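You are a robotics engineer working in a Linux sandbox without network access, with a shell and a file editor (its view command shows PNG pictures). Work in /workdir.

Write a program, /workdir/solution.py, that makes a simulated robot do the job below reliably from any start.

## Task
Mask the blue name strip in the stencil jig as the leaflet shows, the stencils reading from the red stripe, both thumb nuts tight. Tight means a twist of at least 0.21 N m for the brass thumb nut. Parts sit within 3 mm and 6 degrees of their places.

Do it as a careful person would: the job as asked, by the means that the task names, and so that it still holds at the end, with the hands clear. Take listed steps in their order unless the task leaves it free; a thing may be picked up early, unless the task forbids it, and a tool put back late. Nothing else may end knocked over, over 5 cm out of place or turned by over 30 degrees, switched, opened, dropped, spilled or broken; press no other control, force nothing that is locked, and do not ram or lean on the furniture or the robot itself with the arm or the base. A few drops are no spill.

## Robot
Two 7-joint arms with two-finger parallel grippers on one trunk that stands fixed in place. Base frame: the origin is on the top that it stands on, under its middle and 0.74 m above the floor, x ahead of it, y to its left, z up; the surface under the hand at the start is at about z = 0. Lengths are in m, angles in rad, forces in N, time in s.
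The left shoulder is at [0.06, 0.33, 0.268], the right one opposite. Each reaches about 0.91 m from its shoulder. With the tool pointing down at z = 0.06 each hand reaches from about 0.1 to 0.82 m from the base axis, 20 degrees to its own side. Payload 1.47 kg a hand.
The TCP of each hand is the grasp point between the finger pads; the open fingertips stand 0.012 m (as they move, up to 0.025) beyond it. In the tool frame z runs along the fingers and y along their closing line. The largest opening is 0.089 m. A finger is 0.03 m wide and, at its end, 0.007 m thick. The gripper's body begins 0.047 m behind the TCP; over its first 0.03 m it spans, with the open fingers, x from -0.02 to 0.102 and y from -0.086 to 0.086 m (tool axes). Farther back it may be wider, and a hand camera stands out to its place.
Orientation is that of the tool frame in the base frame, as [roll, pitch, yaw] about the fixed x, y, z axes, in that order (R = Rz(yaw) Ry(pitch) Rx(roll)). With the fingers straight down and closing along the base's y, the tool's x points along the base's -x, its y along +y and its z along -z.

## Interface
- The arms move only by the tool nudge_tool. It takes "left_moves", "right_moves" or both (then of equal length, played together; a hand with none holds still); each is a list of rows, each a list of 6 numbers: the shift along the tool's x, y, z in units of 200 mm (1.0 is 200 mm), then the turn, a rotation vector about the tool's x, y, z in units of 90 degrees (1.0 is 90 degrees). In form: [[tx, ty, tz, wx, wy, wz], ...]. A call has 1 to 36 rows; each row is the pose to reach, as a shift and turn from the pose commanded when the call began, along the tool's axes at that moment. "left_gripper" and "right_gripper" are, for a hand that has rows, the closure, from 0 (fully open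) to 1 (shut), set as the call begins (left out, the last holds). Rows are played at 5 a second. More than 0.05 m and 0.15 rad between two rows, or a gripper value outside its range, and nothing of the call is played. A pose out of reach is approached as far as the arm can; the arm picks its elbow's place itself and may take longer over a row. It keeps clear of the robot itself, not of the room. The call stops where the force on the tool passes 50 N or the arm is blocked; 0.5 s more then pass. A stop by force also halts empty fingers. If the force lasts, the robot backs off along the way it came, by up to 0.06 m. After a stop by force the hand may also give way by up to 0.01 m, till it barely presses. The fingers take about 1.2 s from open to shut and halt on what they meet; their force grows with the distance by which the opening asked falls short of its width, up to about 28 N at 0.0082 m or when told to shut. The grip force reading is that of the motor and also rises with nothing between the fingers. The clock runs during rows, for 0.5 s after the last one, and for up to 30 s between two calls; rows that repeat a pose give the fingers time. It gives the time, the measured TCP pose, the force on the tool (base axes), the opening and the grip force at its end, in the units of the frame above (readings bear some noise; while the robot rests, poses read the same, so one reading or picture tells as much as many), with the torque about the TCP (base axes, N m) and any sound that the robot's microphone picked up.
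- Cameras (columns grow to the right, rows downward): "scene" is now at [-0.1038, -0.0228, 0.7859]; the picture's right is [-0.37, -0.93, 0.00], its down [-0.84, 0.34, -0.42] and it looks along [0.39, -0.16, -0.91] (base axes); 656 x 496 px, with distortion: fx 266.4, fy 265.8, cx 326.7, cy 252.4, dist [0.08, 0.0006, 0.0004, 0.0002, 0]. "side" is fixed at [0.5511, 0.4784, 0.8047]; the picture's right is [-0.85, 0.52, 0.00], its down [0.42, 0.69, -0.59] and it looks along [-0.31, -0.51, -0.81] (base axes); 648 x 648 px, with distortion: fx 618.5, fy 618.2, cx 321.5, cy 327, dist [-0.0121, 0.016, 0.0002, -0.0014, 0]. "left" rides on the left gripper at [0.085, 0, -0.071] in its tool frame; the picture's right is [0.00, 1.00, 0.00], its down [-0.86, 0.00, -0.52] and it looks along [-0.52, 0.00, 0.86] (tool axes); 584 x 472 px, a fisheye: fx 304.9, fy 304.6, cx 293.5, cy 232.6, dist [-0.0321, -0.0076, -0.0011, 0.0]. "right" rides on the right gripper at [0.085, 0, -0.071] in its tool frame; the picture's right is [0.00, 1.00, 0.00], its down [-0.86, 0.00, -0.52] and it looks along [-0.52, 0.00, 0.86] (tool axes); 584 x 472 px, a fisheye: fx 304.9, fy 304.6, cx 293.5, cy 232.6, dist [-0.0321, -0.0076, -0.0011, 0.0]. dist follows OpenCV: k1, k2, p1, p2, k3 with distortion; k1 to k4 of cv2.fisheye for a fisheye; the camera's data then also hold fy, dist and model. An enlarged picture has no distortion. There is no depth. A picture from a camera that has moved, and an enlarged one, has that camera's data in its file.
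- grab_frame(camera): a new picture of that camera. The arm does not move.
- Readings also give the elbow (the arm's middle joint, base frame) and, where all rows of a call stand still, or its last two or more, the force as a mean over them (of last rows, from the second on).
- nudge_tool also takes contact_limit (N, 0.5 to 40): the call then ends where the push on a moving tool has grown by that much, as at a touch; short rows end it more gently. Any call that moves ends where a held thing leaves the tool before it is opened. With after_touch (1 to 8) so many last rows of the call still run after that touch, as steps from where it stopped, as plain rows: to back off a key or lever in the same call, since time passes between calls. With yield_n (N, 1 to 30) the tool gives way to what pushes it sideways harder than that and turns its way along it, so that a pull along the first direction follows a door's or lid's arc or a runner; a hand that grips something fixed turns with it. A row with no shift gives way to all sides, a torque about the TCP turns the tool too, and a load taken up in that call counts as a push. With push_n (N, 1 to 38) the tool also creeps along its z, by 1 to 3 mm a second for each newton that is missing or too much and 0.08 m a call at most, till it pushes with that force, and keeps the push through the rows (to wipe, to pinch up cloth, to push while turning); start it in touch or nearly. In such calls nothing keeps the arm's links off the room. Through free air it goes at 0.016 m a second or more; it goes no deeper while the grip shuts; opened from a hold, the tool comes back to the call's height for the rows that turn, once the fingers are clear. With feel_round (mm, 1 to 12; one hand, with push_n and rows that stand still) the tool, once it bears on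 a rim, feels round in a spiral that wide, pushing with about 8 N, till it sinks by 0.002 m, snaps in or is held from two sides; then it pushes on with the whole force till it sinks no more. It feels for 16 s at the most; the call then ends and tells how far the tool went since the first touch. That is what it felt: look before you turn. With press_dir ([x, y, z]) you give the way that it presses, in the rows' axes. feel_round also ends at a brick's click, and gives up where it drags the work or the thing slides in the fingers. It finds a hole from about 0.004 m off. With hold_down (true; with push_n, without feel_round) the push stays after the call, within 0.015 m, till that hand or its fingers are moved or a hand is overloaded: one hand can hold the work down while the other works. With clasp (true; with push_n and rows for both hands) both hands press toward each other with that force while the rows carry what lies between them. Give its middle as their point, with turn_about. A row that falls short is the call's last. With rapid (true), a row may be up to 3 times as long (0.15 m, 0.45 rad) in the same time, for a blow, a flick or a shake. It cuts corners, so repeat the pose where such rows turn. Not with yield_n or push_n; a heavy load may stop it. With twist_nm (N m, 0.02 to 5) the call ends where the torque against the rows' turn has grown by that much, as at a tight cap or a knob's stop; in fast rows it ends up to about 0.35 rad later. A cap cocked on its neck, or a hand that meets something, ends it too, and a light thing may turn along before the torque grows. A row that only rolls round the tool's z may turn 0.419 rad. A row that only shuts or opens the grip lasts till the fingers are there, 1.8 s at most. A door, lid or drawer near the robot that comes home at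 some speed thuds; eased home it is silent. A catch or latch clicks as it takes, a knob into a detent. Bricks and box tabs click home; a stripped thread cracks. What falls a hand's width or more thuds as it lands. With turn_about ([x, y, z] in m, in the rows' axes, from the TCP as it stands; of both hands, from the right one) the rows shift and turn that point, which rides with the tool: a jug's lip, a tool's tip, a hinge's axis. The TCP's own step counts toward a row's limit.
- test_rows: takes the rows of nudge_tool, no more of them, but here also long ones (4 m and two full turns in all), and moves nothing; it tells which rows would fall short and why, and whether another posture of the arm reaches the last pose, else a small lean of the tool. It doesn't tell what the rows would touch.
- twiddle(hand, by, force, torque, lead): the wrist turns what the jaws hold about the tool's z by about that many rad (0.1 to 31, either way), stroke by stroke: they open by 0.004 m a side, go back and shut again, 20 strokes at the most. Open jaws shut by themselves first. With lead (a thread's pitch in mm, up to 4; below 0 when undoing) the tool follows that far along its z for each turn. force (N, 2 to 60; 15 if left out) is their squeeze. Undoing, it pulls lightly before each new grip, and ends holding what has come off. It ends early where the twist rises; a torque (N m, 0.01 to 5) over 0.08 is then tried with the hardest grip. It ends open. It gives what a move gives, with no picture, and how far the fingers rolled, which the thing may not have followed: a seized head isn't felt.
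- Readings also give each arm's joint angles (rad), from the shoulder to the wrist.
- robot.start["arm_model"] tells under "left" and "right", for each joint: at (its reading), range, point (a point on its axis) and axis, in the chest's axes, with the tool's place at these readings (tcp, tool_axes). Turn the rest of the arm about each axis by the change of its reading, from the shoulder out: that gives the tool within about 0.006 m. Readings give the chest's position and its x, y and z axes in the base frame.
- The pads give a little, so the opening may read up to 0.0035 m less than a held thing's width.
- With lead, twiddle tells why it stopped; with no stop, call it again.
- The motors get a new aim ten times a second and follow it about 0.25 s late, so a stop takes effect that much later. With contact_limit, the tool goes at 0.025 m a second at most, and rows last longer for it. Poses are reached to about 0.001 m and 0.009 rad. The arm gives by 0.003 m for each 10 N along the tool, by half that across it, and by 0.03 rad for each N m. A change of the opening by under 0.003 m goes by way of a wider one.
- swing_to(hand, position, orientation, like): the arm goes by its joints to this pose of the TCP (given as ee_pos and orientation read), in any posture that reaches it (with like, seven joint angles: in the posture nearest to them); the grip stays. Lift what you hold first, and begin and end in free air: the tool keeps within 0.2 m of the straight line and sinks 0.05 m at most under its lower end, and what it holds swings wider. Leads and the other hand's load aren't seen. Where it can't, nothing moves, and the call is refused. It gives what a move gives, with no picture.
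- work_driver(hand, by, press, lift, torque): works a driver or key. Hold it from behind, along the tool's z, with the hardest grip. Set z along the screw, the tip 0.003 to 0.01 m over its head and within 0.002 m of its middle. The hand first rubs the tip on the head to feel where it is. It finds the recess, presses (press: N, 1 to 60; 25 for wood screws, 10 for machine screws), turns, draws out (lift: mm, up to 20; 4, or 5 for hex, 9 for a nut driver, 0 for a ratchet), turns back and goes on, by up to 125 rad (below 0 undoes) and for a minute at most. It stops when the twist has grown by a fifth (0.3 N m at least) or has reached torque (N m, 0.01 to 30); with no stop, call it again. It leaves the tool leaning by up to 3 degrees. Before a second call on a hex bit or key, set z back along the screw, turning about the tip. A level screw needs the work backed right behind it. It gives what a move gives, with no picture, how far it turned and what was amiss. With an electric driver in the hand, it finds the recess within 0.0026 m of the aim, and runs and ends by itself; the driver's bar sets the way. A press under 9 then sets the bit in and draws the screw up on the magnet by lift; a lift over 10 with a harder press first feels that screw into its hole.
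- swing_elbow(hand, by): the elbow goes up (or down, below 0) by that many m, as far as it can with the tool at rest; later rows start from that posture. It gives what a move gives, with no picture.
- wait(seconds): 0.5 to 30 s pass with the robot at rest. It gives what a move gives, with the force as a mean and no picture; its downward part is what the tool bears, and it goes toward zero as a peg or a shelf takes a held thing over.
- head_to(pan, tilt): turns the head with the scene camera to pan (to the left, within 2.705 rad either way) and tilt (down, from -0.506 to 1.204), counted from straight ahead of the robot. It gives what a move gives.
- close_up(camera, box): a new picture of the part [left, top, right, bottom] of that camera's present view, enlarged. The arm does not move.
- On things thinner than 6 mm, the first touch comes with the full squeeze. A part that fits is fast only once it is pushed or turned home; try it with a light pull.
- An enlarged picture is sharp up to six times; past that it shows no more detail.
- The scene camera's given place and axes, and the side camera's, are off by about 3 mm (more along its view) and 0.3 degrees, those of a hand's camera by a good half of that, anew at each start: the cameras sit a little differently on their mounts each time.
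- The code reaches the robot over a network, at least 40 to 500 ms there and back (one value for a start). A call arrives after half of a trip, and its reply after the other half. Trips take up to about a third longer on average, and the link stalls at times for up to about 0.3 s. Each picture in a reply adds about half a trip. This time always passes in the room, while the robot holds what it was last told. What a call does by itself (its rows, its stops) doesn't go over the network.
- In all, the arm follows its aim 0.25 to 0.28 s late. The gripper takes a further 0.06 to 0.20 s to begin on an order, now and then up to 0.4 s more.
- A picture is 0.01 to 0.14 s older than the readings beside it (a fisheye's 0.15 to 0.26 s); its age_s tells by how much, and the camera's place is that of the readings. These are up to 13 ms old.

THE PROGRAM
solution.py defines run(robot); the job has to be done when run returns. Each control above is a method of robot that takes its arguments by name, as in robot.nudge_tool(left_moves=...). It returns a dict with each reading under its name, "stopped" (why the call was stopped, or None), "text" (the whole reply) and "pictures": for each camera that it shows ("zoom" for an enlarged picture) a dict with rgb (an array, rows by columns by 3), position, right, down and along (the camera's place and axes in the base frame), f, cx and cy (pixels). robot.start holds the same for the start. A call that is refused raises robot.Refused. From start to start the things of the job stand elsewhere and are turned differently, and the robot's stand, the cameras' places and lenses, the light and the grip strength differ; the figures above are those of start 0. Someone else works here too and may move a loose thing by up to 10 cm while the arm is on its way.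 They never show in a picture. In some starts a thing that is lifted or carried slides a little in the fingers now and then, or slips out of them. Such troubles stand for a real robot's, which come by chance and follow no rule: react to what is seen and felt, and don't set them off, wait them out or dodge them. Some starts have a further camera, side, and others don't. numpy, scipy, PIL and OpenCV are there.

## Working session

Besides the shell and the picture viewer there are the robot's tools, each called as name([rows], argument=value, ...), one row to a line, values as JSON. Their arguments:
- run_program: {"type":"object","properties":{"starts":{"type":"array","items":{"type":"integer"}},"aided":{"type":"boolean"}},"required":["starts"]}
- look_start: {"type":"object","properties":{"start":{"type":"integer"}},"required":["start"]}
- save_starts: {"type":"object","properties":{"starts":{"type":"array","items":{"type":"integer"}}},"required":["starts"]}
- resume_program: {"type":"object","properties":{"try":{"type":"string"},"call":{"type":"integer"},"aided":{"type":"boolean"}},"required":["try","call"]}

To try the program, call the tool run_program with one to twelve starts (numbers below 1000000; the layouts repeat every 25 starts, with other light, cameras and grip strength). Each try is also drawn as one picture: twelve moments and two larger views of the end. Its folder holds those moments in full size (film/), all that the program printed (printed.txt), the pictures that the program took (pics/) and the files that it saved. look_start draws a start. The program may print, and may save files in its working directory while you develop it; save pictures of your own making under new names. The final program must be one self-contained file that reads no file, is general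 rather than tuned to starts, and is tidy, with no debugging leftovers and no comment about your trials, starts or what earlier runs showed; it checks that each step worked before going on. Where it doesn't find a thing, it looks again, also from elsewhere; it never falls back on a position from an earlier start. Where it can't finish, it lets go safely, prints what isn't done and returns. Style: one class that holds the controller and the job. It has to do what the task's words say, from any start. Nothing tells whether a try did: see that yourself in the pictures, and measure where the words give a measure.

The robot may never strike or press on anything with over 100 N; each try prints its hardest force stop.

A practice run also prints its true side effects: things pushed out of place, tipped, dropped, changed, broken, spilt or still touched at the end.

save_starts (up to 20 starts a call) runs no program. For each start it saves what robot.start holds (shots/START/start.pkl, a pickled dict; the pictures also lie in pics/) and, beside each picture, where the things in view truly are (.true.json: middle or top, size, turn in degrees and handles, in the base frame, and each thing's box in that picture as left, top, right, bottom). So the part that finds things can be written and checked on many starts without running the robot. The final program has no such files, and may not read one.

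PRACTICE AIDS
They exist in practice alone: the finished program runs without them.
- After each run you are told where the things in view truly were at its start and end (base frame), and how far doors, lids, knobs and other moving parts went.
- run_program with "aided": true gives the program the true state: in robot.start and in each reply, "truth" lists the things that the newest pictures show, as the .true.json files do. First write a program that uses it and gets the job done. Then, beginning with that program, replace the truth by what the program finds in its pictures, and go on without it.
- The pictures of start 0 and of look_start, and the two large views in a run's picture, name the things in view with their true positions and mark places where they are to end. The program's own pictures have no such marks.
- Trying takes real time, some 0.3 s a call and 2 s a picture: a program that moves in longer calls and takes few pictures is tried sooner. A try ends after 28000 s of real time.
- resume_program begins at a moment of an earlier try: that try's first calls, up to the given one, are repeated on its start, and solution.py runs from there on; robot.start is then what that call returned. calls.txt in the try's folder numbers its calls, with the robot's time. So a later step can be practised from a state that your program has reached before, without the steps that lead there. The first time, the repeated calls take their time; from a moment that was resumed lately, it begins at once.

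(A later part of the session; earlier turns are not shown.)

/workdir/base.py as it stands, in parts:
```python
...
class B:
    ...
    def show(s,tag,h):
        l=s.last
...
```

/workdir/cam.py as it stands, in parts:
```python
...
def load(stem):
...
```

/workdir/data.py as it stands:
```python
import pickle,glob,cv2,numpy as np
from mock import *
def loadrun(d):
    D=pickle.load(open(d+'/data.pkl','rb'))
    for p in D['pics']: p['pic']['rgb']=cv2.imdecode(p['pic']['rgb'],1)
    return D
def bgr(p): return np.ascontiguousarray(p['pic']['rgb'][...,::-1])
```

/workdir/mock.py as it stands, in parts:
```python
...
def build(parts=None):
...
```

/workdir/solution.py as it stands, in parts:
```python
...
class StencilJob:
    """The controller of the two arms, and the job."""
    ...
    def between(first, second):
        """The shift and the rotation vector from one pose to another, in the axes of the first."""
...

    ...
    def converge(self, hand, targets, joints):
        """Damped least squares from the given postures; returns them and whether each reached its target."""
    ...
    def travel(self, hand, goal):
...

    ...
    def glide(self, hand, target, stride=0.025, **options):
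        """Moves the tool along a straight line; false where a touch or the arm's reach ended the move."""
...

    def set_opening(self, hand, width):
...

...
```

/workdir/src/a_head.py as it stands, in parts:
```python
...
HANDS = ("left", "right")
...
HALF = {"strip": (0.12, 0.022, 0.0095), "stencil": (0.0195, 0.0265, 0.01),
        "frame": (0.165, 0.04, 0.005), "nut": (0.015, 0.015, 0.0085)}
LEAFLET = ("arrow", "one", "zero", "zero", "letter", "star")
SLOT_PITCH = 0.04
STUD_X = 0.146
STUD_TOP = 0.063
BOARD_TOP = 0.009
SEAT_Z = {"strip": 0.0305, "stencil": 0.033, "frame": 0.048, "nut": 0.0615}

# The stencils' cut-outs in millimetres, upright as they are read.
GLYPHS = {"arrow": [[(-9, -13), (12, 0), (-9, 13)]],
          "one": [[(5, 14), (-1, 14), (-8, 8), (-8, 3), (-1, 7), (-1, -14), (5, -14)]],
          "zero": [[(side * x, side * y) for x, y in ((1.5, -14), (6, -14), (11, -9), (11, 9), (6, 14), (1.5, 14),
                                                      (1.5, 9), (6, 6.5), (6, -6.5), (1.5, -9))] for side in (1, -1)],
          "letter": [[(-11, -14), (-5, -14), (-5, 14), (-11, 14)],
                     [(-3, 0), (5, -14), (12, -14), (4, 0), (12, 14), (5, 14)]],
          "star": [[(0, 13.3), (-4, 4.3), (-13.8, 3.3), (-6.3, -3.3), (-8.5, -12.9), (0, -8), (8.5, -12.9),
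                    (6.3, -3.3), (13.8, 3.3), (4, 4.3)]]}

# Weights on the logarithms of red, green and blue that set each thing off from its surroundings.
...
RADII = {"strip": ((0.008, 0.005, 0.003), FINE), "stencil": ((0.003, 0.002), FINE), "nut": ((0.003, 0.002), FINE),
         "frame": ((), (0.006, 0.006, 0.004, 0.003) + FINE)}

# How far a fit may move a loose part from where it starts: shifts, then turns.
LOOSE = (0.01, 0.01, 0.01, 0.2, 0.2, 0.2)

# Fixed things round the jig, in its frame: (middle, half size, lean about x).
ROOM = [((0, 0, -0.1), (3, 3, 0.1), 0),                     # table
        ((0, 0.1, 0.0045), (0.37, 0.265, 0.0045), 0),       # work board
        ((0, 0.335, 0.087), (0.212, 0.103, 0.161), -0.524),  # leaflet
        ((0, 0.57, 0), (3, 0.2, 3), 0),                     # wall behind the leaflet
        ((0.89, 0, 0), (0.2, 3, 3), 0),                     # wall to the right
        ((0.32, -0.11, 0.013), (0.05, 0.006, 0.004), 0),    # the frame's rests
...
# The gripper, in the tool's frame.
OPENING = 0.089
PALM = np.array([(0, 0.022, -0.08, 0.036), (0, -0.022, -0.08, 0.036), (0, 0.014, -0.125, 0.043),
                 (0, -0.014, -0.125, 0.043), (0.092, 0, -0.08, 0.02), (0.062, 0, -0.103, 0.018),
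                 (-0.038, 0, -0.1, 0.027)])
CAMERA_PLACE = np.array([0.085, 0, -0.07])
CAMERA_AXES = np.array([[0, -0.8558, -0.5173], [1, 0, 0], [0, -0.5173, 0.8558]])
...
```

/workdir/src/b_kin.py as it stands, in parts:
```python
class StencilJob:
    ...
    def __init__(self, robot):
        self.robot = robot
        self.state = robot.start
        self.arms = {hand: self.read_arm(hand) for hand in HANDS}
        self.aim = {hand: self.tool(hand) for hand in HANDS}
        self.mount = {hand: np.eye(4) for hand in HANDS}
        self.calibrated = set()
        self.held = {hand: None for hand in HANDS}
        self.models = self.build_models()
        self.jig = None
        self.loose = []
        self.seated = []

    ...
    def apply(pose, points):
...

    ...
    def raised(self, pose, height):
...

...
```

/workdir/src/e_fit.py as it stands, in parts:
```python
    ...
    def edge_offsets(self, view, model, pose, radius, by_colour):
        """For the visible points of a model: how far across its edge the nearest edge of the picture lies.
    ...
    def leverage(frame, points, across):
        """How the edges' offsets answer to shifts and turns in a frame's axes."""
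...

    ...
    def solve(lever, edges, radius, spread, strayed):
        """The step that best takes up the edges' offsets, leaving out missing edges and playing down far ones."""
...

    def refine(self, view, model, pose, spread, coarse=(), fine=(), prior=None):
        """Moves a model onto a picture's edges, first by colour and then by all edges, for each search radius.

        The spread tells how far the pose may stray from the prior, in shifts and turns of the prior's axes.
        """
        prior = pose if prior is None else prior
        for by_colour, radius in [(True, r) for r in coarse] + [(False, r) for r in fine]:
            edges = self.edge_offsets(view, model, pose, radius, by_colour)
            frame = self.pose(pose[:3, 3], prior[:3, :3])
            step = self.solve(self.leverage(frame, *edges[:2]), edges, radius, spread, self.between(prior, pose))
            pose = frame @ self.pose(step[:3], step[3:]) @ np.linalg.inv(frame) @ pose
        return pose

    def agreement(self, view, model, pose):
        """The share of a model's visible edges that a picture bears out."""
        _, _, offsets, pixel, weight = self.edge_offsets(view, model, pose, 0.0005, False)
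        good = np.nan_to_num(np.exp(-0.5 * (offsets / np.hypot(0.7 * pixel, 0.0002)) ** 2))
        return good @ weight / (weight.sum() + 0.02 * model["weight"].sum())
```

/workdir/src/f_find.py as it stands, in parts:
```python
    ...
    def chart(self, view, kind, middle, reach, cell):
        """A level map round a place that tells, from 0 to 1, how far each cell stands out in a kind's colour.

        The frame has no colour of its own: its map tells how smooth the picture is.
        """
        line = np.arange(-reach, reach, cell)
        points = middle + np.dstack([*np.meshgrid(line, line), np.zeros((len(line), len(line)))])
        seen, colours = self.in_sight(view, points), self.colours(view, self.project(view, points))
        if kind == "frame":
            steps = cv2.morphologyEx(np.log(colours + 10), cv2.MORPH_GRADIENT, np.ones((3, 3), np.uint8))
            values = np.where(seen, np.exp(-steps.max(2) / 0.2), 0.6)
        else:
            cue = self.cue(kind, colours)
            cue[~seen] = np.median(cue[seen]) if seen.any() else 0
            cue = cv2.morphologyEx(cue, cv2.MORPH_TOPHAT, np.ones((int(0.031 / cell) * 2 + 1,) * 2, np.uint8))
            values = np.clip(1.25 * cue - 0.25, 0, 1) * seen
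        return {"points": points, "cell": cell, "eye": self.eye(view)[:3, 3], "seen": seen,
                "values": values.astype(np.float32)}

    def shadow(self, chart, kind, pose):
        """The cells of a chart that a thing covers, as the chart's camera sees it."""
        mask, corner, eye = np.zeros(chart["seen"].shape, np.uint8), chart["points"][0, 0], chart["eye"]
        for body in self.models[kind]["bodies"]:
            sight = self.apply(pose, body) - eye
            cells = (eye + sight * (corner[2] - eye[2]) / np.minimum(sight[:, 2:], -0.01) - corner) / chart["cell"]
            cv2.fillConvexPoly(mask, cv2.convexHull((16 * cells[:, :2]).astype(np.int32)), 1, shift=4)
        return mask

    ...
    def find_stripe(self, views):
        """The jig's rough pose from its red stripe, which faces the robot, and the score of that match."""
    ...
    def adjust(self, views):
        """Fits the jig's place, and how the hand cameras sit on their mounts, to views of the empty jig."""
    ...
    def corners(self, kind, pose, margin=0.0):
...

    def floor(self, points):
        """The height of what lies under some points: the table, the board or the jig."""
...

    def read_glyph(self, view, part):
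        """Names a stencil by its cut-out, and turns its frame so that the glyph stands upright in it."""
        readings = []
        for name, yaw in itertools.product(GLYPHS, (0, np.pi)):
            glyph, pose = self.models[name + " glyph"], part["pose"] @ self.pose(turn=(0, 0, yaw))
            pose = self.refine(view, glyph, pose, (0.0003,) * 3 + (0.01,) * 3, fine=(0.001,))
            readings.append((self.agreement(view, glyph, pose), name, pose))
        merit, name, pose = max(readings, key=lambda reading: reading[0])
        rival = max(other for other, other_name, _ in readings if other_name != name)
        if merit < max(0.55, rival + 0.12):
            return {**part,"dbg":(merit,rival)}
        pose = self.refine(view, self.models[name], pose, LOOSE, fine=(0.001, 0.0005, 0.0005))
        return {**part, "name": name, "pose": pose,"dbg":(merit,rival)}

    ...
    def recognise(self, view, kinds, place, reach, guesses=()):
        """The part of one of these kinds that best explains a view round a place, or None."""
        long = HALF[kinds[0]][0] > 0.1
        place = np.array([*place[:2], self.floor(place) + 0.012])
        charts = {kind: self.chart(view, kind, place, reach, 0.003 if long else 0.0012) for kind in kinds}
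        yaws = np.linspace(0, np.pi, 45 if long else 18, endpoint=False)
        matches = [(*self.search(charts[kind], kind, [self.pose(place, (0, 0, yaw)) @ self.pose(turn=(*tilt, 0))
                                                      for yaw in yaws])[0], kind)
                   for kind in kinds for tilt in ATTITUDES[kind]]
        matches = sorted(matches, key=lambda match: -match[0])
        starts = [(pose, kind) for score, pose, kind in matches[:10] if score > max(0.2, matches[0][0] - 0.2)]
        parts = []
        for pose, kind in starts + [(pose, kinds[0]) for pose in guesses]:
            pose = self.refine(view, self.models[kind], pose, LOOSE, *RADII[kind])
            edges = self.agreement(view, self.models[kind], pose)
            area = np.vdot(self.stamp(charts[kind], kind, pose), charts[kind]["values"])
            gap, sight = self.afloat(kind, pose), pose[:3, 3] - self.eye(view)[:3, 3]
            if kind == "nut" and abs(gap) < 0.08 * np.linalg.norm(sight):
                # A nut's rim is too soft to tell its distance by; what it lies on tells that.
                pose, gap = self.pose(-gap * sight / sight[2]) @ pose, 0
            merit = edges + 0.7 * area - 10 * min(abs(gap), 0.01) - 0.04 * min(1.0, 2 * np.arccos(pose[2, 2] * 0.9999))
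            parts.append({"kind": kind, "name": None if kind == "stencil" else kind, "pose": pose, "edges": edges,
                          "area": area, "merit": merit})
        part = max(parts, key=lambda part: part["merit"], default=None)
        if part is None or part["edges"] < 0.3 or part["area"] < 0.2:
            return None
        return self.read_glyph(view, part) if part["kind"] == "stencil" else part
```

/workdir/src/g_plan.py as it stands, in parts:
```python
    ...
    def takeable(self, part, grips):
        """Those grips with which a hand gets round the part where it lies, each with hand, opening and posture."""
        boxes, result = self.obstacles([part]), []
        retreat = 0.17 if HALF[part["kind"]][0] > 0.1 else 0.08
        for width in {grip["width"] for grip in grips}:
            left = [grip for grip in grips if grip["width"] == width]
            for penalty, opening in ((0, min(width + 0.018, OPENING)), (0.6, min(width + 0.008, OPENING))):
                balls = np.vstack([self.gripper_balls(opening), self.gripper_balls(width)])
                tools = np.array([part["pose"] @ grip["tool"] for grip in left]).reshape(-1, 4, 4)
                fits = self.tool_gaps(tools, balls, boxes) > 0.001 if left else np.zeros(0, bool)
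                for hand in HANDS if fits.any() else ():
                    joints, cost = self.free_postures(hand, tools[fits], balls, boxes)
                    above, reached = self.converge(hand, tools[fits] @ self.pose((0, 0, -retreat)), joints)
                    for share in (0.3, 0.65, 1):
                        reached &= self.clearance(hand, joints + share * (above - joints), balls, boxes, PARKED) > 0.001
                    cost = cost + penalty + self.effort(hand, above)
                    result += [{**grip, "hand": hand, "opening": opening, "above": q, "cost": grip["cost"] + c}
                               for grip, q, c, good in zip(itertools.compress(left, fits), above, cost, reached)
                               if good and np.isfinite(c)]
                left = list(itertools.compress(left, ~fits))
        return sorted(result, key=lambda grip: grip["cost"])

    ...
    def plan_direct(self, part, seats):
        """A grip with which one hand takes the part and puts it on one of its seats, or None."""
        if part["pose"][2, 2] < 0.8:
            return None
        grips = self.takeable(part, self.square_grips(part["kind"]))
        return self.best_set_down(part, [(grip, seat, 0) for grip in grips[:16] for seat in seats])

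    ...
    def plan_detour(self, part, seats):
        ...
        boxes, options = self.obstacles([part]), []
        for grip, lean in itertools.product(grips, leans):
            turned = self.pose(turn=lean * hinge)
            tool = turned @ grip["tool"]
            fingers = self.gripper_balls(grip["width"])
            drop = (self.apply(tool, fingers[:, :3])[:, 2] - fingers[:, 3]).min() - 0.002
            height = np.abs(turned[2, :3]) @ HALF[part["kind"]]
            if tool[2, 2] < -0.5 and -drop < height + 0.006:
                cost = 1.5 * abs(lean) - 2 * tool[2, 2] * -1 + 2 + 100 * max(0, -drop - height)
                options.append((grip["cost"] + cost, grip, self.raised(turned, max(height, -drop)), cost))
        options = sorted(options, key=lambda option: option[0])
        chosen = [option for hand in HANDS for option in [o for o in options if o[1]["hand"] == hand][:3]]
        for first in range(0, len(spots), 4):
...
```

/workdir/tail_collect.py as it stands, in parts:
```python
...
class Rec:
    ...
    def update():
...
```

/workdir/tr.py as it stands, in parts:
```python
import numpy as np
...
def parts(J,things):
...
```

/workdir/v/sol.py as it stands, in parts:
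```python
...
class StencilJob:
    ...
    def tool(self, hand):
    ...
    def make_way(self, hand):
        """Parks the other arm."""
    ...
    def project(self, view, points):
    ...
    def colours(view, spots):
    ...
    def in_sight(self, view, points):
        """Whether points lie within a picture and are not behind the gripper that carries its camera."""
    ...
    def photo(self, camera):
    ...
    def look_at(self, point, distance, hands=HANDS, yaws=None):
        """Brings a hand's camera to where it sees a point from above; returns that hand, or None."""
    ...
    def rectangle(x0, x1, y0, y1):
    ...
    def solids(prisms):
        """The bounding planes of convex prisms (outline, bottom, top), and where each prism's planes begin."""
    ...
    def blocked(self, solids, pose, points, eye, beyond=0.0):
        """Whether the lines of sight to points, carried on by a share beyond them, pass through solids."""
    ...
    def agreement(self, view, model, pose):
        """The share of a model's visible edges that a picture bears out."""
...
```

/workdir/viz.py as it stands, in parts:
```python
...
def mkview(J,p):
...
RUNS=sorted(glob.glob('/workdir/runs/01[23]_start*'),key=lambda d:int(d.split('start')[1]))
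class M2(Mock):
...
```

```bash
cd /workdir; python - <<'E'
p='src/f_find.py'; s=open(p).read()
s=s.replace('''        seen, colours = self.in_sight(view, points), self.colours(view, self.project(view, points))
''','''        seen, colours = self.in_sight(view, points), self.colours(view, self.project(view, points))
        eye = self.eye(view)[:3, 3]
        if self.jig is not None:
            centre, (x, y, z), lean = ROOM[2]
            leaflet = self.solids([(self.rectangle(-x, x, -y, y), -z, z)])
            seen &= ~self.blocked(leaflet, self.jig @ self.pose(centre, (lean, 0, 0)), points, eye)
            seen &= (np.abs(self.apply(np.linalg.inv(self.jig), points)[..., :2] - (0, -0.05)) < (0.68, 0.42)).all(2)
''')
s=s.replace('''        return {"points": points, "cell": cell, "eye": self.eye(view)[:3, 3], "seen": seen,
                "values": values.astype(np.float32)}''','''        return {"points": points, "cell": cell, "eye": eye, "values": values.astype(np.float32)}''')
s=s.replace('np.zeros(chart["seen"].shape, np.uint8)','np.zeros(chart["values"].shape, np.uint8)')
s=s.replace('''        place = np.array([*place[:2], self.floor(place) + 0.012])
''','')
s=s.replace('''        if part is None or part["edges"] < 0.3 or part["area"] < 0.2:
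            return None''','''        if part is None or part["edges"] < 0.55 or part["area"] < 0.15:
            return None''')
s+='''
    def inspect(self, hand, part):
        """Takes a close look at a part from where the hand is, and notes what it shows; false if it isn't there."""
        kind, pose = part["kind"], part["pose"]
        view = self.zoom(hand, self.corners(kind, pose, 0.018))
        found = self.recognise(view, (kind,), pose[:3, 3], HALF[kind][0] + 0.045, [pose])
        part.update(found or {})
        return found is not None

    def scan(self, hand, known):
        """Adds to the known parts those that a hand's camera shows; returns the spots that it can't make out."""
        view = self.photo(hand)
        middle = np.array([*self.eye(view)[:2, 3], 0.018])
        for kind in {"strip", "frame"} - {part["kind"] for part in known}:
            part = self.recognise(view, (kind,), middle, 0.5)
            if part is not None and self.inspect(hand, part):
                known.append(part)
        chart = self.chart(view, "nut", middle, 0.45, 0.003)
        on_jig = self.floor(chart["points"]) > BOARD_TOP
        yellow = np.where(on_jig, self.chart(view, "stencil", middle, 0.45, 0.003)["values"], chart["values"])
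        doubtful = []
        for _ in range(14):
            for part in known:
                if part["kind"] in ("stencil", "nut"):
                    yellow[cv2.dilate(self.shadow(chart, part["kind"], part["pose"]), np.ones((5, 5))) > 0] = 0
            _, peak, _, (column, row) = cv2.minMaxLoc(cv2.GaussianBlur(yellow, (0, 0), 3))
            if peak < 0.16:
                break
            cv2.circle(yellow, (column, row), 8, 0, -1)
            spot = chart["points"][row, column]
            height = self.floor(spot) + 0.012 + 0.012 * on_jig[row, column]
            spot = chart["eye"] + (spot - chart["eye"]) * (chart["eye"][2] - height) / (chart["eye"][2] - spot[2])
            close = self.zoom(hand, self.corners("nut", self.pose(spot), (0.04, 0.04, 0)))
            part = self.recognise(close, ("stencil", "nut"), spot, 0.07)
            if part is None:
                doubtful.append(spot)
            elif all(np.linalg.norm(part["pose"][:3, 3] - other["pose"][:3, 3]) > 0.015
                     for other in known if other["kind"] == part["kind"]):
                known.append(part)
        return doubtful

    def survey(self, likely=()):
        """Finds the loose parts anew, looking from as many places as that takes."""
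        known, doubtful = list(self.seated), []
        places = [(spot, 0.4) for spot in likely] + [(self.apply(self.jig, (x, y, 0)), 0.5) for x, y in LOOKOUTS]
        for _ in range(len(places) + 4):
            doubtful = [spot for spot in doubtful
                        if all(np.linalg.norm(spot - part["pose"][:3, 3]) > 0.04 for part in known)]
            if len(known) >= len(STEPS) or not places + doubtful:
                break
            hand = self.look_at(*(places.pop(0) if places else (doubtful.pop(0), 0.22)))
            doubtful += self.scan(hand, known) if hand else []
        self.loose = known[len(self.seated):]

    def find_jig(self):
        """Finds the jig roughly, in the first pictures or else by looking round with the arms out of the way."""
        views = [self.view(camera, picture) for camera, picture in self.robot.start["pictures"].items()]
        for pan in (-0.4, 0.4, -1.0, None):
            jig, score = self.find_stripe(views)
            hand = self.look_at(self.raised(jig, 0.09)[:3, 3], 0.38) if score > 0.25 else None
            if hand is not None:
                jig, score = self.find_stripe([self.photo(hand)])
                if score > 0.65:
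                    self.jig = jig
                    return True
            if pan is not None:
                for hand in HANDS:
                    self.make_way(hand)
                self.state = self.robot.head_to(pan=pan, tilt=1.1)
                views = [self.photo("scene")]
        return False

    def calibrate(self):
        """Measures the jig and the hand cameras by looking at the jig from three sides with each hand."""
        views, heading = [], np.arctan2(self.jig[1, 1], self.jig[0, 1])
        middle = self.apply(self.jig, (0, 0, 0.02))
        outline = self.apply(self.jig, self.models["jig"]["bodies"][1] * (1.05, 1.2, 1))
        for hand in sorted(HANDS, key=lambda hand: -self.tool(hand)[0, 3]):
            for yaws in ((0, 0.3, -0.3), (1.57, -1.57, 1.2, -1.2), (3.14, 2.8, -2.8, 2.5, -2.5, 2.1, -2.1)):
                if any(self.look_at(middle, distance, [hand], heading + np.array(yaws)) for distance in (0.32, 0.24)):
                    views.append(self.zoom(hand, outline))
        if len(views) < 2:
            return False
        self.adjust(views)
        return np.median([self.agreement(view, self.models["jig"], self.jig) for view in views]) > 0.55
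'''
open(p,'w').write(s)
p='src/a_head.py'; s=open(p).read()
s=s.replace('''STUD_TOP = 0.063
''','')
s=s.replace('''SEAT_Z = {"strip": 0.0305, "stencil": 0.033, "frame": 0.048, "nut": 0.0615}
''','''SEAT_Z = {"strip": 0.0305, "stencil": 0.033, "frame": 0.048, "nut": 0.0615}
THREAD_LENGTH = 0.0075
THREAD_PITCH_MM = 1.25

# The leaflet's steps: the kind of part, its name and its place along the jig.
STEPS = [("strip", "strip", 0.0), *[("stencil", name, (slot - 2.5) * SLOT_PITCH) for slot, name in enumerate(LEAFLET)],
         ("frame", "frame", 0.0), ("nut", "nut", -STUD_X), ("nut", "nut", STUD_X)]

# The places in the jig's frame from over which the parts are looked for.
LOOKOUTS = [(-0.25, -0.08), (0.25, -0.08), (0, -0.22), (0, 0.05), (-0.25, -0.28), (0.25, -0.28), (-0.42, 0.1),
            (0.42, 0.1)]
''')
open(p,'w').write(s)
p='src/b_kin.py'; s=open(p).read()
s=s.replace('''        self.calibrated = set()
''','')
open(p,'w').write(s)
E
cat > t14.py <<'E'
from viz import *
from tr import parts
import time
np.set_printoptions(precision=1,suppress=True,linewidth=170)
g=build()
for d in RUNS:
    D=loadrun(d); J=g['StencilJob'](M2(D)); J.jig,J.mount=pickle.load(open(d+'/cal.pkl','rb')); T=parts(J,D['truth'])[1]; known=[]; t=time.time(); z=[0]
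    for p in D['pics']:
        if p['tag'][0]!='survey': continue
        v=mkview(J,p); J.photo=lambda h:v
        far=[q for q in D['pics'] if q['tag'][0]=='far' and np.allclose(q['pic']['position'],p['pic']['position'],atol=0.002)]
        def zoom(h,pts):
            z[0]+=1
            if np.ptp(pts,axis=0).max()<0.15:
                for q in far:
                    if np.linalg.norm(np.array(q['tag'][1]['centre'])-pts.mean(0))<0.03: return mkview(J,q)
            return v
        J.zoom=zoom; db=J.scan(p['camera'],known)
    out=[]
    for k in known:
        e,m=min([(np.linalg.norm(k['pose'][:3,3]-q['pose'][:3,3]),q) for q in T],key=lambda a:a[0])
        if e>0.007 or m['name']!=k['name']: out.append(f"{m['name']}->{k['name']} {e*1000:.0f} {k['edges']:.2f}")
    miss=[q['name'] for q in T if all(np.linalg.norm(k['pose'][:3,3]-q['pose'][:3,3])>0.02 for k in known)]
    print(d[-7:],len(known),'zooms',z,'doubt',len(db),out,'miss',miss,round(time.time()-t,1))
E
python t14.py
```

```text
_start0 12 zooms [19] doubt 2 ['strip->strip 8 0.88', 'nut->nut 194 0.59', 'nut->nut 117 0.65'] miss [] 6.2
_start1 10 zooms [12] doubt 1 [] miss [] 4.1
_start2 12 zooms [12] doubt 0 ['one->nut 158 0.61', 'one->nut 246 0.66'] miss [] 4.2
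_start3 10 zooms [12] doubt 0 [] miss [] 4.0
_start4 11 zooms [11] doubt 0 ['zero->None 26 0.79'] miss [] 4.1
_start5 11 zooms [11] doubt 0 ['strip->nut 153 0.64'] miss [] 4.1
_start6 13 zooms [19] doubt 2 ['strip->strip 8 0.91', 'zero->nut 124 0.63', 'arrow->nut 175 0.60', 'nut->nut 150 0.68'] miss [] 6.0
_start7 11 zooms [16] doubt 3 ['strip->strip 8 0.93', 'one->nut 262 0.64', 'frame->frame 9 0.65'] miss [] 5.1
_start8 10 zooms [10] doubt 0 [] miss [] 3.9
_start9 11 zooms [14] doubt 1 ['zero->nut 192 0.63', 'one->None 2 0.91'] miss [] 4.6
start10 12 zooms [16] doubt 0 ['strip->strip 8 0.90', 'one->one 14 0.88', 'star->nut 231 0.66', 'zero->nut 151 0.68'] miss [] 5.5
start11 10 zooms [12] doubt 0 ['strip->strip 9 0.90', 'nut->nut 10 0.64'] miss [] 4.3
start13 12 zooms [17] doubt 1 ['arrow->nut 126 0.61', 'strip->nut 115 0.58'] miss [] 5.6
start23 10 zooms [10] doubt 0 [] miss [] 3.9
```

```bash
cd /workdir; python - <<'E'
p='src/f_find.py'; s=open(p).read()
s=s.replace('''            elif all(np.linalg.norm(part["pose"][:3, 3] - other["pose"][:3, 3]) > 0.015
                     for other in known if other["kind"] == part["kind"]):
                known.append(part)''','''            elif all(np.linalg.norm(part["pose"][:3, 3] - other["pose"][:3, 3]) > 0.02
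                     for other in known if other["kind"] in SMALL):
                known.append(part)''')
s=s.replace('''if part["kind"] in ("stencil", "nut"):''','''if part["kind"] in SMALL:''')
s=s.replace('''self.recognise(close, ("stencil", "nut"), spot, 0.07)''','''self.recognise(close, SMALL, spot, 0.07)''')
s=s.replace('''long = HALF[kinds[0]][0] > 0.1''','''long = kinds[0] not in SMALL''')
s=s.replace('''            if len(known) >= len(STEPS) or not places + doubtful:
''','''            missing = Counter(step[0] for step in STEPS) - Counter(part["kind"] for part in known)
            if not missing or not places + doubtful:
''')
s=s.replace('''return {**part,"dbg":(merit,rival)}''','return part').replace(''',"dbg":(merit,rival)}''','}')
open(p,'w').write(s)
p='src/a_head.py'; s=open(p).read()
s=s.replace('import time\n','import time\nfrom collections import Counter\n')
s=s.replace('LEAFLET = (','SMALL = ("stencil", "nut")\nLEAFLET = (')
open(p,'w').write(s)
p='src/g_plan.py'; s=open(p).read()
s=s.replace('''        retreat = 0.17 if HALF[part["kind"]][0] > 0.1 else 0.08
''','''        retreat = RETREAT[part["kind"]]
''')
s=s.replace('''cost = 1.5 * abs(lean) - 2 * tool[2, 2] * -1 + 2 + 100 * max(0, -drop - height)''','''cost = 1.5 * abs(lean) + 2 * (1 + tool[2, 2]) + 100 * max(0, -drop - height)''')
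open(p,'w').write(s)
p='src/a_head.py'; s=open(p).read()
s=s.replace('''OPENING = 0.089
''','''OPENING = 0.089
RETREAT = {"strip": 0.17, "stencil": 0.08, "frame": 0.17, "nut": 0.08}
''')
open(p,'w').write(s)
E
cat > src/h_job.py <<'E'

    # ------------------------------------------------------------------ handling a part

    def holding(self, hand):
        part = self.held[hand]
        return part is not None and abs(self.state[hand + "_grip_width"] - part["width"] + 0.001) < 0.004

    def measure_held(self, hand):
        """Fits the pose of the part in the fingers, where it may have slid; false if it can't be seen there."""
        part = self.held[hand]
        kind, model = part["kind"], self.models[part["name"] or part["kind"]]
        view = self.zoom(hand, self.corners(kind, self.tool(hand) @ part["in_hand"], 0.012))
        tool = view["given"] @ np.linalg.inv(self.pose(CAMERA_PLACE, CAMERA_AXES))
        fits = []
        for shift, turn in SLIDES:
            start = tool @ self.pose(shift, (0, turn, 0)) @ part["in_hand"]
            pose = self.refine(view, model, start, IN_FINGERS[kind], *RADII[kind], axes=tool[:3, :3])
            fits.append((self.agreement(view, model, pose) - 0.03 * any((*shift, turn)), pose))
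            if fits[0][0] > 0.8:
                break
        merit, pose = max(fits, key=lambda fit: fit[0])
        self.dbg("held", hand, merit, len(fits), view, model, pose, part["in_hand"], np.linalg.inv(tool) @ pose)
        if merit > 0.5:
            part["in_hand"] = np.linalg.inv(tool) @ pose
        return merit > 0.5

    def carry_to(self, hand, pose, stride=0.025, **options):
        """Moves the held part along a straight line to a pose."""
        return self.glide(hand, pose @ np.linalg.inv(self.held[hand]["in_hand"]), stride, **options)

    def take(self, part, plan):
        """From over a part: goes down, grips it and lifts it."""
        hand, tool = plan["hand"], part["pose"] @ plan["tool"]
        above = tool @ self.pose((0, 0, -0.08))
        self.set_opening(hand, plan["opening"])
        there = self.glide(hand, above) and self.glide(hand, tool @ self.pose((0, 0, -0.035)), 0.015)
        there = there and self.glide(hand, tool, 0.004, contact_limit=6)
        if not there and np.linalg.norm(self.tool(hand)[:3, 3] - tool[:3, 3]) > 0.004:
            self.glide(hand, above)
            return False
        self.set_opening(hand, 0)
        self.held[hand] = {**part, "width": plan["width"], "in_hand": np.linalg.inv(self.tool(hand)) @ part["pose"]}
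        if not self.holding(hand):
            self.set_opening(hand, plan["opening"])
            self.held[hand] = None
            self.glide(hand, above)
            return False
        self.held[hand]["in_hand"] = self.centred(self.held[hand], np.linalg.inv(plan["tool"]))
        self.loose = [other for other in self.loose if other is not part]
        self.glide(hand, self.raised(self.aim[hand], 0.012), 0.006)
        self.glide(hand, self.raised(above, 0.005), 0.02)
        return self.holding(hand)

    def centred(self, part, planned):
        """The pose in the hand once the fingers have squared the part up and drawn it to their middle."""
        slip = self.between(np.eye(4), part["in_hand"] @ np.linalg.inv(planned)) * (1, 0, 1, 0, 1, 0)
        return self.pose(slip[:3], slip[3:]) @ planned

    def bring(self, plan):
        """Carries the held part to over its goal and measures it there."""
        hand = plan["hand"]
        tool = self.raised(plan["goal"], 0.06) @ np.linalg.inv(self.held[hand]["in_hand"])
        joints, reached = self.converge(hand, tool[None], plan["there"][None])
        return reached[0] and self.travel(hand, joints[0]) and self.holding(hand)

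    def lower(self, hand, goal, force):
        """Lowers the held part till it touches; returns how high over the goal it then is."""
        self.carry_to(hand, self.raised(goal, 0.024), 0.012, contact_limit=force + 4)
        if not self.state["stopped"]:
            self.carry_to(hand, self.raised(goal, -0.005), 0.002, contact_limit=force)
        return (self.tool(hand) @ self.held[hand]["in_hand"])[2, 3] - goal[2, 3]

    def let_go(self, hand):
        """Opens the fingers and draws the hand back; the part counts as loose till it is seen in its seat."""
        part, self.held[hand] = self.held[hand], None
        part["pose"] = self.tool(hand) @ part["in_hand"]
        self.aim[hand] = self.tool(hand)
        self.set_opening(hand, min(part["width"] + 0.012, OPENING))
        self.glide(hand, self.aim[hand] @ self.pose((0, 0, -0.03)), 0.01)
        self.glide(hand, self.aim[hand] @ self.pose((0, 0, 0.03 - RETREAT[part["kind"]])), **{hand + "_gripper": 0.0})
        self.loose.append(part)
        return part

    def insert(self, hand, seat):
        """Puts the held part into its seat, lifting it and trying again where it lands on something."""
        part = self.held[hand]
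        for dither in DITHERS:
            goal = seat @ self.pose((*dither, 0))
            if not (self.carry_to(hand, self.raised(goal, 0.04)) and self.holding(hand) and self.measure_held(hand)):
                return False
            height = self.lower(hand, goal, 8)
            self.dbg("lowered", hand, height)
            if self.holding(hand) and height < 0.004:
                return True
        return False

    def screw_on(self, hand, seat):
        """Sets the held nut on its stud and turns it till it is tight."""
        nut = self.held[hand]
        for dither in DITHERS:
            goal = self.raised(seat, THREAD_LENGTH) @ self.pose((*dither, 0))
            if not (self.carry_to(hand, self.raised(goal, 0.03)) and self.holding(hand) and self.measure_held(hand)):
                return False
            height = self.lower(hand, goal, 5)
            self.dbg("lowered", hand, height)
            if not self.holding(hand) or height > 0.0018:
                continue
            top = self.tool(hand)[2, 3]
            for torque in (0.4, 0.4, 0.4, 0.4, 0.4):
                self.state = self.robot.twiddle(hand=hand, by=31, lead=THREAD_PITCH_MM, torque=torque)
                self.dbg("twiddle", hand, top - self.tool(hand)[2, 3])
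                if self.state["stopped"]:
                    return True
        return False

    def in_seat(self, part, seats):
        """Whether a part lies within its tolerance of one of its seats."""
        errors = [self.between(seat, part["pose"]) for seat in seats]
        self.dbg("seat", min(errors, key=lambda e: abs(e[5])))
        return any(np.hypot(*error[:2]) < 0.0025 and abs(error[2]) < 0.005 and np.linalg.norm(error[3:5]) < 0.08
                   and (part["kind"] == "nut" or abs(error[5]) < 0.08) for error in errors)

    # ------------------------------------------------------------------ the job

    def choose(self, kind, name, seats):
        """A loose part for a step and a plan for it: straight to the seat if that can be, else by a detour."""
        parts = ([part for part in self.loose if part["name"] == name]
                 or [part for part in self.loose if part["kind"] == kind and part["name"] is None])
        for planner in (self.plan_direct, self.plan_detour):
            plans = [(part, planner(part, seats)) for part in parts]
            plans = [(part, {**plan, "direct": planner == self.plan_direct}) for part, plan in plans if plan]
            if plans:
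                return min(plans, key=lambda choice: choice[1]["cost"] - 2 * choice[0]["merit"])
        return None, None

    def reach_over(self, kind, name, seats):
        """Brings a hand over a part for this step and has a close look at it; returns the part and the plan."""
        looked = None
        for _ in range(5):
            part, plan = self.choose(kind, name, seats)
            if plan is None:
                break
            hand = plan["hand"]
            self.dbg("plan", part, plan)
            if part is looked and np.abs(plan["above"] - self.joints(hand)).max() < 0.3:
                return part, plan
            if not (self.make_way(hand) and self.travel(hand, plan["above"]) and self.inspect(hand, part)):
                return part, None
            self.dbg("seen", part)
            looked = part
        return None, None

    def install(self, kind, name, x):
        """Does one step of the leaflet; false if that can't be done."""
        seats = self.seats(kind, name, x)
        for _ in range(8):
            part, plan = self.reach_over(kind, name, seats)
            if plan is None or not self.take(part, plan):
                self.recover([] if part is None else [part["pose"][:3, 3]])
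                continue
            hand = plan["hand"]
            if not self.bring(plan):
                self.recover([self.tool(hand)[:3, 3] * (1, 1, 0)])
                continue
            if not plan["direct"]:
                self.measure_held(hand)
                self.lower(hand, plan["goal"], 5)
            elif not (self.screw_on if kind == "nut" else self.insert)(hand, plan["goal"]):
                self.recover([self.tool(hand)[:3, 3] * (1, 1, 0)])
                continue
            part = self.let_go(hand)
            if not self.inspect(hand, part):
                self.recover([part["pose"][:3, 3]])
            elif part["name"] == name and self.in_seat(part, seats):
                self.loose = [other for other in self.loose if other is not part]
                self.seated.append(part)
                return True
        return False

    def recover(self, likely):
        """Puts down what a hand still holds, and looks for the parts again."""
        for hand in HANDS:
            if self.holding(hand):
                self.dbg("stuck holding")
                raise RuntimeError
            self.held[hand] = None
        self.survey(likely)

    def run(self):
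        if not (self.find_jig() and self.calibrate()):
            print("Not done: the jig wasn't found.")
            return
        self.survey()
        for step in STEPS:
            if not self.install(*step):
                print("Not done:", step)
                break
        for hand in HANDS:
            self.make_way(hand)
E
python - <<'E'
p='/workdir/src/e_fit.py'; s=open(p).read()
a=s.index('    def refine'); b=s.index('    def agreement')
s=s[:a]+'''    def refine(self, view, model, pose, spread, coarse=(), fine=(), axes=None):
        """Moves a model onto a picture's edges, first by colour and then by all edges, for each search radius.

        The spread tells how far it may stray, in shifts and turns of the given axes or else of its own.
        """
        first = frame = self.pose(pose[:3, 3], pose[:3, :3] if axes is None else axes)
        for by_colour, radius in [(True, r) for r in coarse] + [(False, r) for r in fine]:
            edges = self.edge_offsets(view, model, frame @ np.linalg.inv(first) @ pose, radius, by_colour)
            step = self.solve(self.leverage(frame, *edges[:2]), edges, radius, spread, self.between(first, frame))
            frame = frame @ self.pose(step[:3], step[3:])
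        return frame @ np.linalg.inv(first) @ pose

'''+s[b:]
open(p,'w').write(s)
p='/workdir/src/a_head.py'; s=open(p).read()
s=s.replace('''# How far a fit may move a loose part from where it starts: shifts, then turns.
LOOSE = (0.01, 0.01, 0.01, 0.2, 0.2, 0.2)
''','''# How far a fit may move a part from where it starts, as shifts and turns: a loose one, and one in the fingers.
LOOSE = (0.01, 0.01, 0.01, 0.2, 0.2, 0.2)
IN_FINGERS = {"strip": (0.005, 0.0005, 0.002, 0.01, 0.1, 0.005), "stencil": (0.005, 0.0005, 0.005, 0.02, 0.1, 0.01),
              "frame": (0.005, 0.0005, 0.002, 0.01, 0.1, 0.005), "nut": (0.003, 0.0005, 0.001, 0.02, 0.1, 0.1)}

# Slides in the fingers from which a fit starts, as a shift and a turn about the closing line.
SLIDES = [((x, 0, z), turn) for turn in (0, 0.15, -0.15) for z in (0, 0.005) for x in (0, 0.006, -0.006)]

# Where a part is aimed beside its seat, try by try.
DITHERS = [(0, 0), (0, 0), (0.0007, 0.0007), (-0.0007, -0.0007), (0.0007, -0.0007), (-0.0007, 0.0007)]
''')
open(p,'w').write(s)
p='/workdir/src/g_plan.py'; s=open(p).read()
s=s.replace('''        if part["pose"][2, 2] < 0.8:
            return None''','''        if part["pose"][2, 2] < 0.8 or part["name"] is None:
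            return None''')
open(p,'w').write(s)
E
cat > tail_dbg.py <<'E'

import pickle, traceback
NAMES={'blue name strip':('strip','strip'),'black clamp frame':('frame','frame'),'brass thumb nut':('nut','nut')}
LOG=open('log.txt','w')
def log(*a):
    with np.printoptions(precision=1,suppress=True,linewidth=200): print(*a,file=LOG,flush=True)
class Rec:
    """Development only: logs calls and keeps the pictures."""
    def __init__(s,r): s.r=r; s.start=r.start; s.Refused=r.Refused; s.truth=r.start.get('truth') or []; s.pics=[]; s.n=0; s.t=0; s.ev=[]
    def __getattr__(s,n):
        def f(**k):
            s.n+=1
            try: x=getattr(s.r,n)(**k)
            except s.Refused as e: log('  REFUSED',n,str(e)[:200]); raise
            s.t=x.get('time_s',s.t)
            if x.get('truth') is not None: s.truth=x['truth']
            if x.get('stopped'): log(f'  #{s.n} STOP',n,x['stopped'][:110])
            for key in x:
                if 'sound' in key or 'heard' in key: log(f'  #{s.n} SOUND',x[key])
            if n in('grab_frame','close_up'):
                for c,p in x['pictures'].items():
                    p=dict(p); p['rgb']=None
                    s.pics.append({'camera':k['camera'],'pic':p,'n':s.n,'truth':x.get('truth'),'w':s.job.state.get(k['camera']+'_grip_width'),'tool':s.job.tool(k['camera']) if k['camera'] in HANDS else None})
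            return x
        return f
def nearest(R,pose,kind):
    c=[t for t in R.truth if NAMES.get(t['name'],(t['name'].split()[-1],))[0]==kind]
    if not c: return ''
    t=min(c,key=lambda t:np.linalg.norm(np.array(t['centre'])-pose[:3,3]))
    return f"err {np.round((pose[:3,3]-t['centre'])*1000,1)} {t['name'].split()[0]} tilt {np.degrees(np.arccos(np.clip(pose[2,2],-1,1))):.0f}/{t['tilt']}"
def dbg(J,what,*a):
    R=J.robot; head=f'#{R.n} t{R.t:.0f} {what}'
    if what=='held':
        hand,merit,n,view,model,pose,old,new=a; d=new@np.linalg.inv(old)
        log(head,f'{merit:.2f} n{n}',(new[:3,3]-old[:3,3])*1000,J.between(np.eye(4),d)[3:]*1000,nearest(R,pose,model['kind']),'w',J.state[hand+'_grip_width'])
        R.ev.append((what,len(R.pics)-1,dict(J.held[hand]),pose))
    elif what=='plan': log(head,a[0]['name'],a[1]['hand'],'direct' if a[1]['direct'] else 'DETOUR',round(float(a[1]['cost']),2),a[0]['pose'][:3,3]*1000)
    elif what=='seen': log(head,a[0]['name'],f"{a[0]['edges']:.2f} {a[0]['area']:.2f}",nearest(R,a[0]['pose'],a[0]['kind'])); R.ev.append((what,len(R.pics)-1,dict(a[0]),a[0]['pose']))
    elif what in('lowered','twiddle'): log(head,round(a[1]*1000,1),np.array(J.state[a[0]+'_force']),np.array(J.state[a[0]+'_ft_torque'])*100)
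    elif what=='seat': log(head,a[0]*1000)
    else: log(head,*a)
StencilJob.dbg=dbg
def traced(name,show):
    f=getattr(StencilJob,name)
    def g(J,*a,**k):
        r=f(J,*a,**k); s=show(J,r,*a)
        if s is not None: log(f'#{J.robot.n} t{J.robot.t:.0f} {name}',s)
        return r
    setattr(StencilJob,name,g)
traced('calibrate',lambda J,r:f"{r} {np.round(J.jig[:2,3]*1000,1)} {np.arctan2(J.jig[0,0],-J.jig[1,0])*1000:.1f} {[np.round(J.between(np.eye(4),J.mount[h])*1000,1) for h in HANDS]}")
traced('survey',lambda J,r,*a:[(p['name'],round(float(p['edges']),2),round(float(p['area']),2)) for p in J.loose])
traced('scan',lambda J,r,h,k:f"{h} known {len(k)} doubtful {np.round(r,2).tolist()}")
traced('install',lambda J,r,*a:f'{a[1]} {r}')
for n in('take','bring','travel','inspect','insert','screw_on'): traced(n,lambda J,r,*a:None if r else 'FAILED')
def run(robot):
    R=Rec(robot); J=StencilJob(R); R.job=J
    try: J.run()
    except Exception: print(traceback.format_exc()[-700:]); log(traceback.format_exc())
    finally:
        pickle.dump({'pics':R.pics,'ev':R.ev,'jig':J.jig,'mount':J.mount,'start':{k:v for k,v in robot.start.items()}},open('data.pkl','wb'))
        print('seated',len(J.seated),'t',round(R.t),'calls',R.n)
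E
cat > mk.sh <<'E'
cd /workdir; cat src/[a-y]_*.py ${1:-tail_dbg.py} > solution.py; python -c "import ast;ast.parse(open('solution.py').read())" && python -m pyflakes solution.py 2>/dev/null; wc -l solution.py
E
sh mk.sh; ls runs | tail -3; ls runs/013_start0 runs/013_start0/pics | head -20
```

```text
1327 solution.py
013_start7
013_start8
013_start9
runs/013_start0:
cal.pkl
calls.txt
data.pkl
film
film.png
pics
printed.txt
solution.py

runs/013_start0/pics:
000_left.json
000_left.png
000_right.json
000_right.png
000_scene.json
000_scene.png
000_side.json
000_side.png
005_left.json
```

run_program(starts=[0,1,2,19], aided=true)

```text
start 0: the program ran to its end; ended at 763 s after 446 calls; force stops 0; side effects: none; picture: runs/014_start0/film.png
truly, at the start (base frame, m): blue name strip middle [0.202, -0.16, 0.019], turned -90.0 degrees; arrow stencil middle [0.319, 0.231, 0.015], turned -176.0 degrees; one stencil middle [0.434, 0.219, 0.015], turned 106.0 degrees; zero stencil middle [0.405, 0.108, 0.019], turned 36.0 degrees; zero stencil middle [0.182, 0.087, 0.019], turned -117.0 degrees; letter stencil middle [0.108, 0.22, 0.01], turned 41.0 degrees; star stencil middle [0.423, -0.128, 0.019], turned -71.0 degrees; black clamp frame middle [0.262, -0.531, 0.019], turned -168.0 degrees; brass thumb nut middle [0.319, -0.36, 0.018], turned 97.0 degrees; brass thumb nut middle [0.076, -0.158, 0.009], turned -121.0 degrees; stencil leaflet middle [0.586, -0.16, 0.142], turned -90.0 degrees; stencil jig middle [0.322, -0.16, 0.036], turned -90.0 degrees; stencil work board middle [0.422, -0.16, 0.009], turned -90.0 degrees
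truly, at the end (base frame, m): blue name strip middle [0.322, -0.16, 0.031], turned -90.0 degrees; arrow stencil middle [0.322, -0.06, 0.033], turned -90.0 degrees; one stencil middle [0.323, -0.1, 0.033], turned -90.0 degrees; zero stencil middle [0.322, -0.14, 0.033], turned -90.0 degrees; zero stencil middle [0.322, -0.18, 0.033], turned -90.0 degrees; letter stencil middle [0.108, 0.22, 0.01], turned 41.0 degrees; star stencil middle [0.423, -0.128, 0.019], turned -71.0 degrees; black clamp frame middle [0.262, -0.531, 0.019], turned -168.0 degrees; brass thumb nut middle [0.319, -0.36, 0.018], turned 97.0 degrees; brass thumb nut middle [0.076, -0.158, 0.009], turned -121.0 degrees
Not done: ('stencil', 'letter', 0.06)
seated 5 t 763 calls 446

start 1: the program ran to its end; ended at 646 s after 377 calls; force stops 0; side effects: none; picture: runs/014_start1/film.png
truly, at the start (base frame, m): blue name strip middle [0.219, -0.001, 0.019], turned -109.0 degrees; arrow stencil middle [0.315, 0.374, 0.015], turned 62.0 degrees; one stencil middle [0.2, 0.212, 0.015], turned 111.0 degrees; zero stencil middle [0.19, 0.306, 0.015], turned -77.0 degrees; zero stencil middle [0.288, 0.219, 0.019], turned 104.0 degrees; letter stencil middle [0.483, 0.256, 0.019], turned 110.0 degrees; star stencil middle [0.463, 0.345, 0.019], turned 152.0 degrees; black clamp frame middle [0.389, -0.38, 0.021], turned -174.0 degrees; brass thumb nut middle [0.425, -0.271, 0.018], turned 125.0 degrees; brass thumb nut middle [0.267, -0.192, 0.018], turned -3.0 degrees; stencil jig middle [0.372, -0.01, 0.036], turned -90.0 degrees; stencil work board middle [0.472, -0.01, 0.009], turned -90.0 degrees; stencil leaflet middle [0.636, -0.01, 0.142], turned -90.0 degrees
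truly, at the end (base frame, m): blue name strip middle [0.373, -0.01, 0.031], turned -90.0 degrees; arrow stencil middle [0.373, 0.09, 0.033], turned -90.0 degrees; one stencil middle [0.373, 0.05, 0.033], turned -90.0 degrees; zero stencil middle [0.19, 0.306, 0.015], turned -77.0 degrees; zero stencil middle [0.372, 0.01, 0.033], turned -90.0 degrees; letter stencil middle [0.483, 0.256, 0.019], turned 110.0 degrees; star stencil middle [0.463, 0.345, 0.019], turned 152.0 degrees; black clamp frame middle [0.389, -0.38, 0.021], turned -174.0 degrees; brass thumb nut middle [0.425, -0.271, 0.018], turned 125.0 degrees; brass thumb nut middle [0.267, -0.192, 0.018], turned -3.0 degrees
Not done: ('stencil', 'zero', 0.02)
seated 4 t 646 calls 377

start 2: the program ran to its end; ended at 321 s after 207 calls; force stops 0; side effects: stencil tile4 is still touched; picture: runs/014_start2/film.png
truly, at the start (base frame, m): blue name strip middle [0.124, -0.079, 0.01], turned -88.0 degrees; arrow stencil middle [0.481, -0.168, 0.019], turned -67.0 degrees; one stencil middle [0.195, 0.209, 0.015], turned 12.0 degrees; zero stencil middle [0.487, 0.084, 0.019], turned 122.0 degrees; zero stencil middle [0.476, 0.275, 0.015], turned 118.0 degrees; letter stencil middle [0.104, 0.1, 0.01], turned -15.0 degrees; star stencil middle [0.37, 0.275, 0.015], turned -58.0 degrees; black clamp frame middle [0.393, -0.52, 0.015], turned 144.0 degrees; brass thumb nut middle [0.467, -0.306, 0.018], turned -111.0 degrees; brass thumb nut middle [0.153, -0.249, 0.009], turned -176.0 degrees; stencil leaflet middle [0.636, -0.11, 0.142], turned -90.0 degrees; stencil jig middle [0.372, -0.11, 0.036], turned -90.0 degrees; stencil work board middle [0.472, -0.11, 0.009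], turned -90.0 degrees
truly, at the end (base frame, m): blue name strip middle [0.372, -0.109, 0.031], turned -90.0 degrees; arrow stencil middle [0.372, -0.01, 0.033], turned -90.0 degrees; one stencil middle [0.372, -0.05, 0.033], turned -90.0 degrees; zero stencil middle [0.372, -0.09, 0.033], turned -90.0 degrees; zero stencil middle [0.373, -0.089, 0.053], turned 90.0 degrees; letter stencil middle [0.104, 0.1, 0.01], turned -15.0 degrees; star stencil middle [0.37, 0.275, 0.015], turned -58.0 degrees; black clamp frame middle [0.393, -0.52, 0.015], turned 144.0 degrees; brass thumb nut middle [0.467, -0.306, 0.018], turned -111.0 degrees; brass thumb nut middle [0.153, -0.249, 0.009], turned -176.0 degrees; stencil jig middle [0.372, -0.11, 0.036], turned -90.0 degrees; stencil work board middle [0.472, -0.11, 0.009], turned -90.0 degrees; stencil leaflet middle [0.636, -0.11, 0.142], turned -90.0 degrees
Traceback (most recent call last):
  File "solution.py", line 1323, in run
    try: J.run()
         ~~~~~^^
  File "solution.py", line 1262, in run
    if not self.install(*step):
           ~~~~~~~~~~~~^^^^^^^
  File "solution.py", line 1312, in g
    r=f(J,*a,**k); s=show(J,r,*a)
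  File "solution.py", line 1236, in install
    self.recover([self.tool(hand)[:3, 3] * (1, 1, 0)])
    ~~~~~~~~~~~~^^^^^^^^^^^^^^^^^^^^^^^^^^^^^^^^^^^^^^
  File "solution.py", line 1252, in recover
    raise RuntimeError
RuntimeError

seated 3 t 321 calls 207

start 19: the program ran to its end; ended at 1613 s after 540 calls; force stops 0; side effects: none; picture: runs/014_start19/film.png
truly, at the start (base frame, m): blue name strip middle [0.252, -0.11, 0.019], turned -90.0 degrees; arrow stencil middle [0.516, 0.196, 0.019], turned -170.0 degrees; one stencil middle [0.186, 0.19, 0.015], turned 116.0 degrees; zero stencil middle [0.278, 0.278, 0.015], turned 55.0 degrees; zero stencil middle [0.485, 0.114, 0.019], turned -114.0 degrees; letter stencil middle [0.47, 0.032, 0.019], turned 4.0 degrees; star stencil middle [0.415, 0.25, 0.015], turned 14.0 degrees; black clamp frame middle [0.392, -0.425, 0.022], turned 0.0 degrees; brass thumb nut middle [0.238, -0.27, 0.018], turned 98.0 degrees; brass thumb nut middle [0.508, -0.202, 0.018], turned 80.0 degrees; stencil jig middle [0.372, -0.11, 0.036], turned -90.0 degrees; stencil work board middle [0.472, -0.11, 0.009], turned -90.0 degrees; stencil leaflet middle [0.636, -0.11, 0.142], turned -90.0 degrees
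truly, at the end (base frame, m): blue name strip middle [0.37, -0.11, 0.034], turned -90.0 degrees; arrow stencil middle [0.369, -0.01, 0.037], turned -90.0 degrees; one stencil middle [0.37, -0.05, 0.037], turned -90.0 degrees; zero stencil middle [0.37, -0.09, 0.037], turned -90.0 degrees; zero stencil middle [0.37, -0.13, 0.037], turned -90.0 degrees; letter stencil middle [0.37, -0.17, 0.037], turned -90.0 degrees; star stencil middle [0.37, -0.211, 0.037], turned -90.0 degrees; black clamp frame middle [0.37, -0.111, 0.052], turned 90.0 degrees; brass thumb nut middle [0.369, -0.256, 0.066], turned -41.0 degrees; brass thumb nut middle [0.368, 0.036, 0.066], turned 51.0 degrees
Not done: ('nut', 'nut', 0.146)
seated 9 t 1613 calls 540
```

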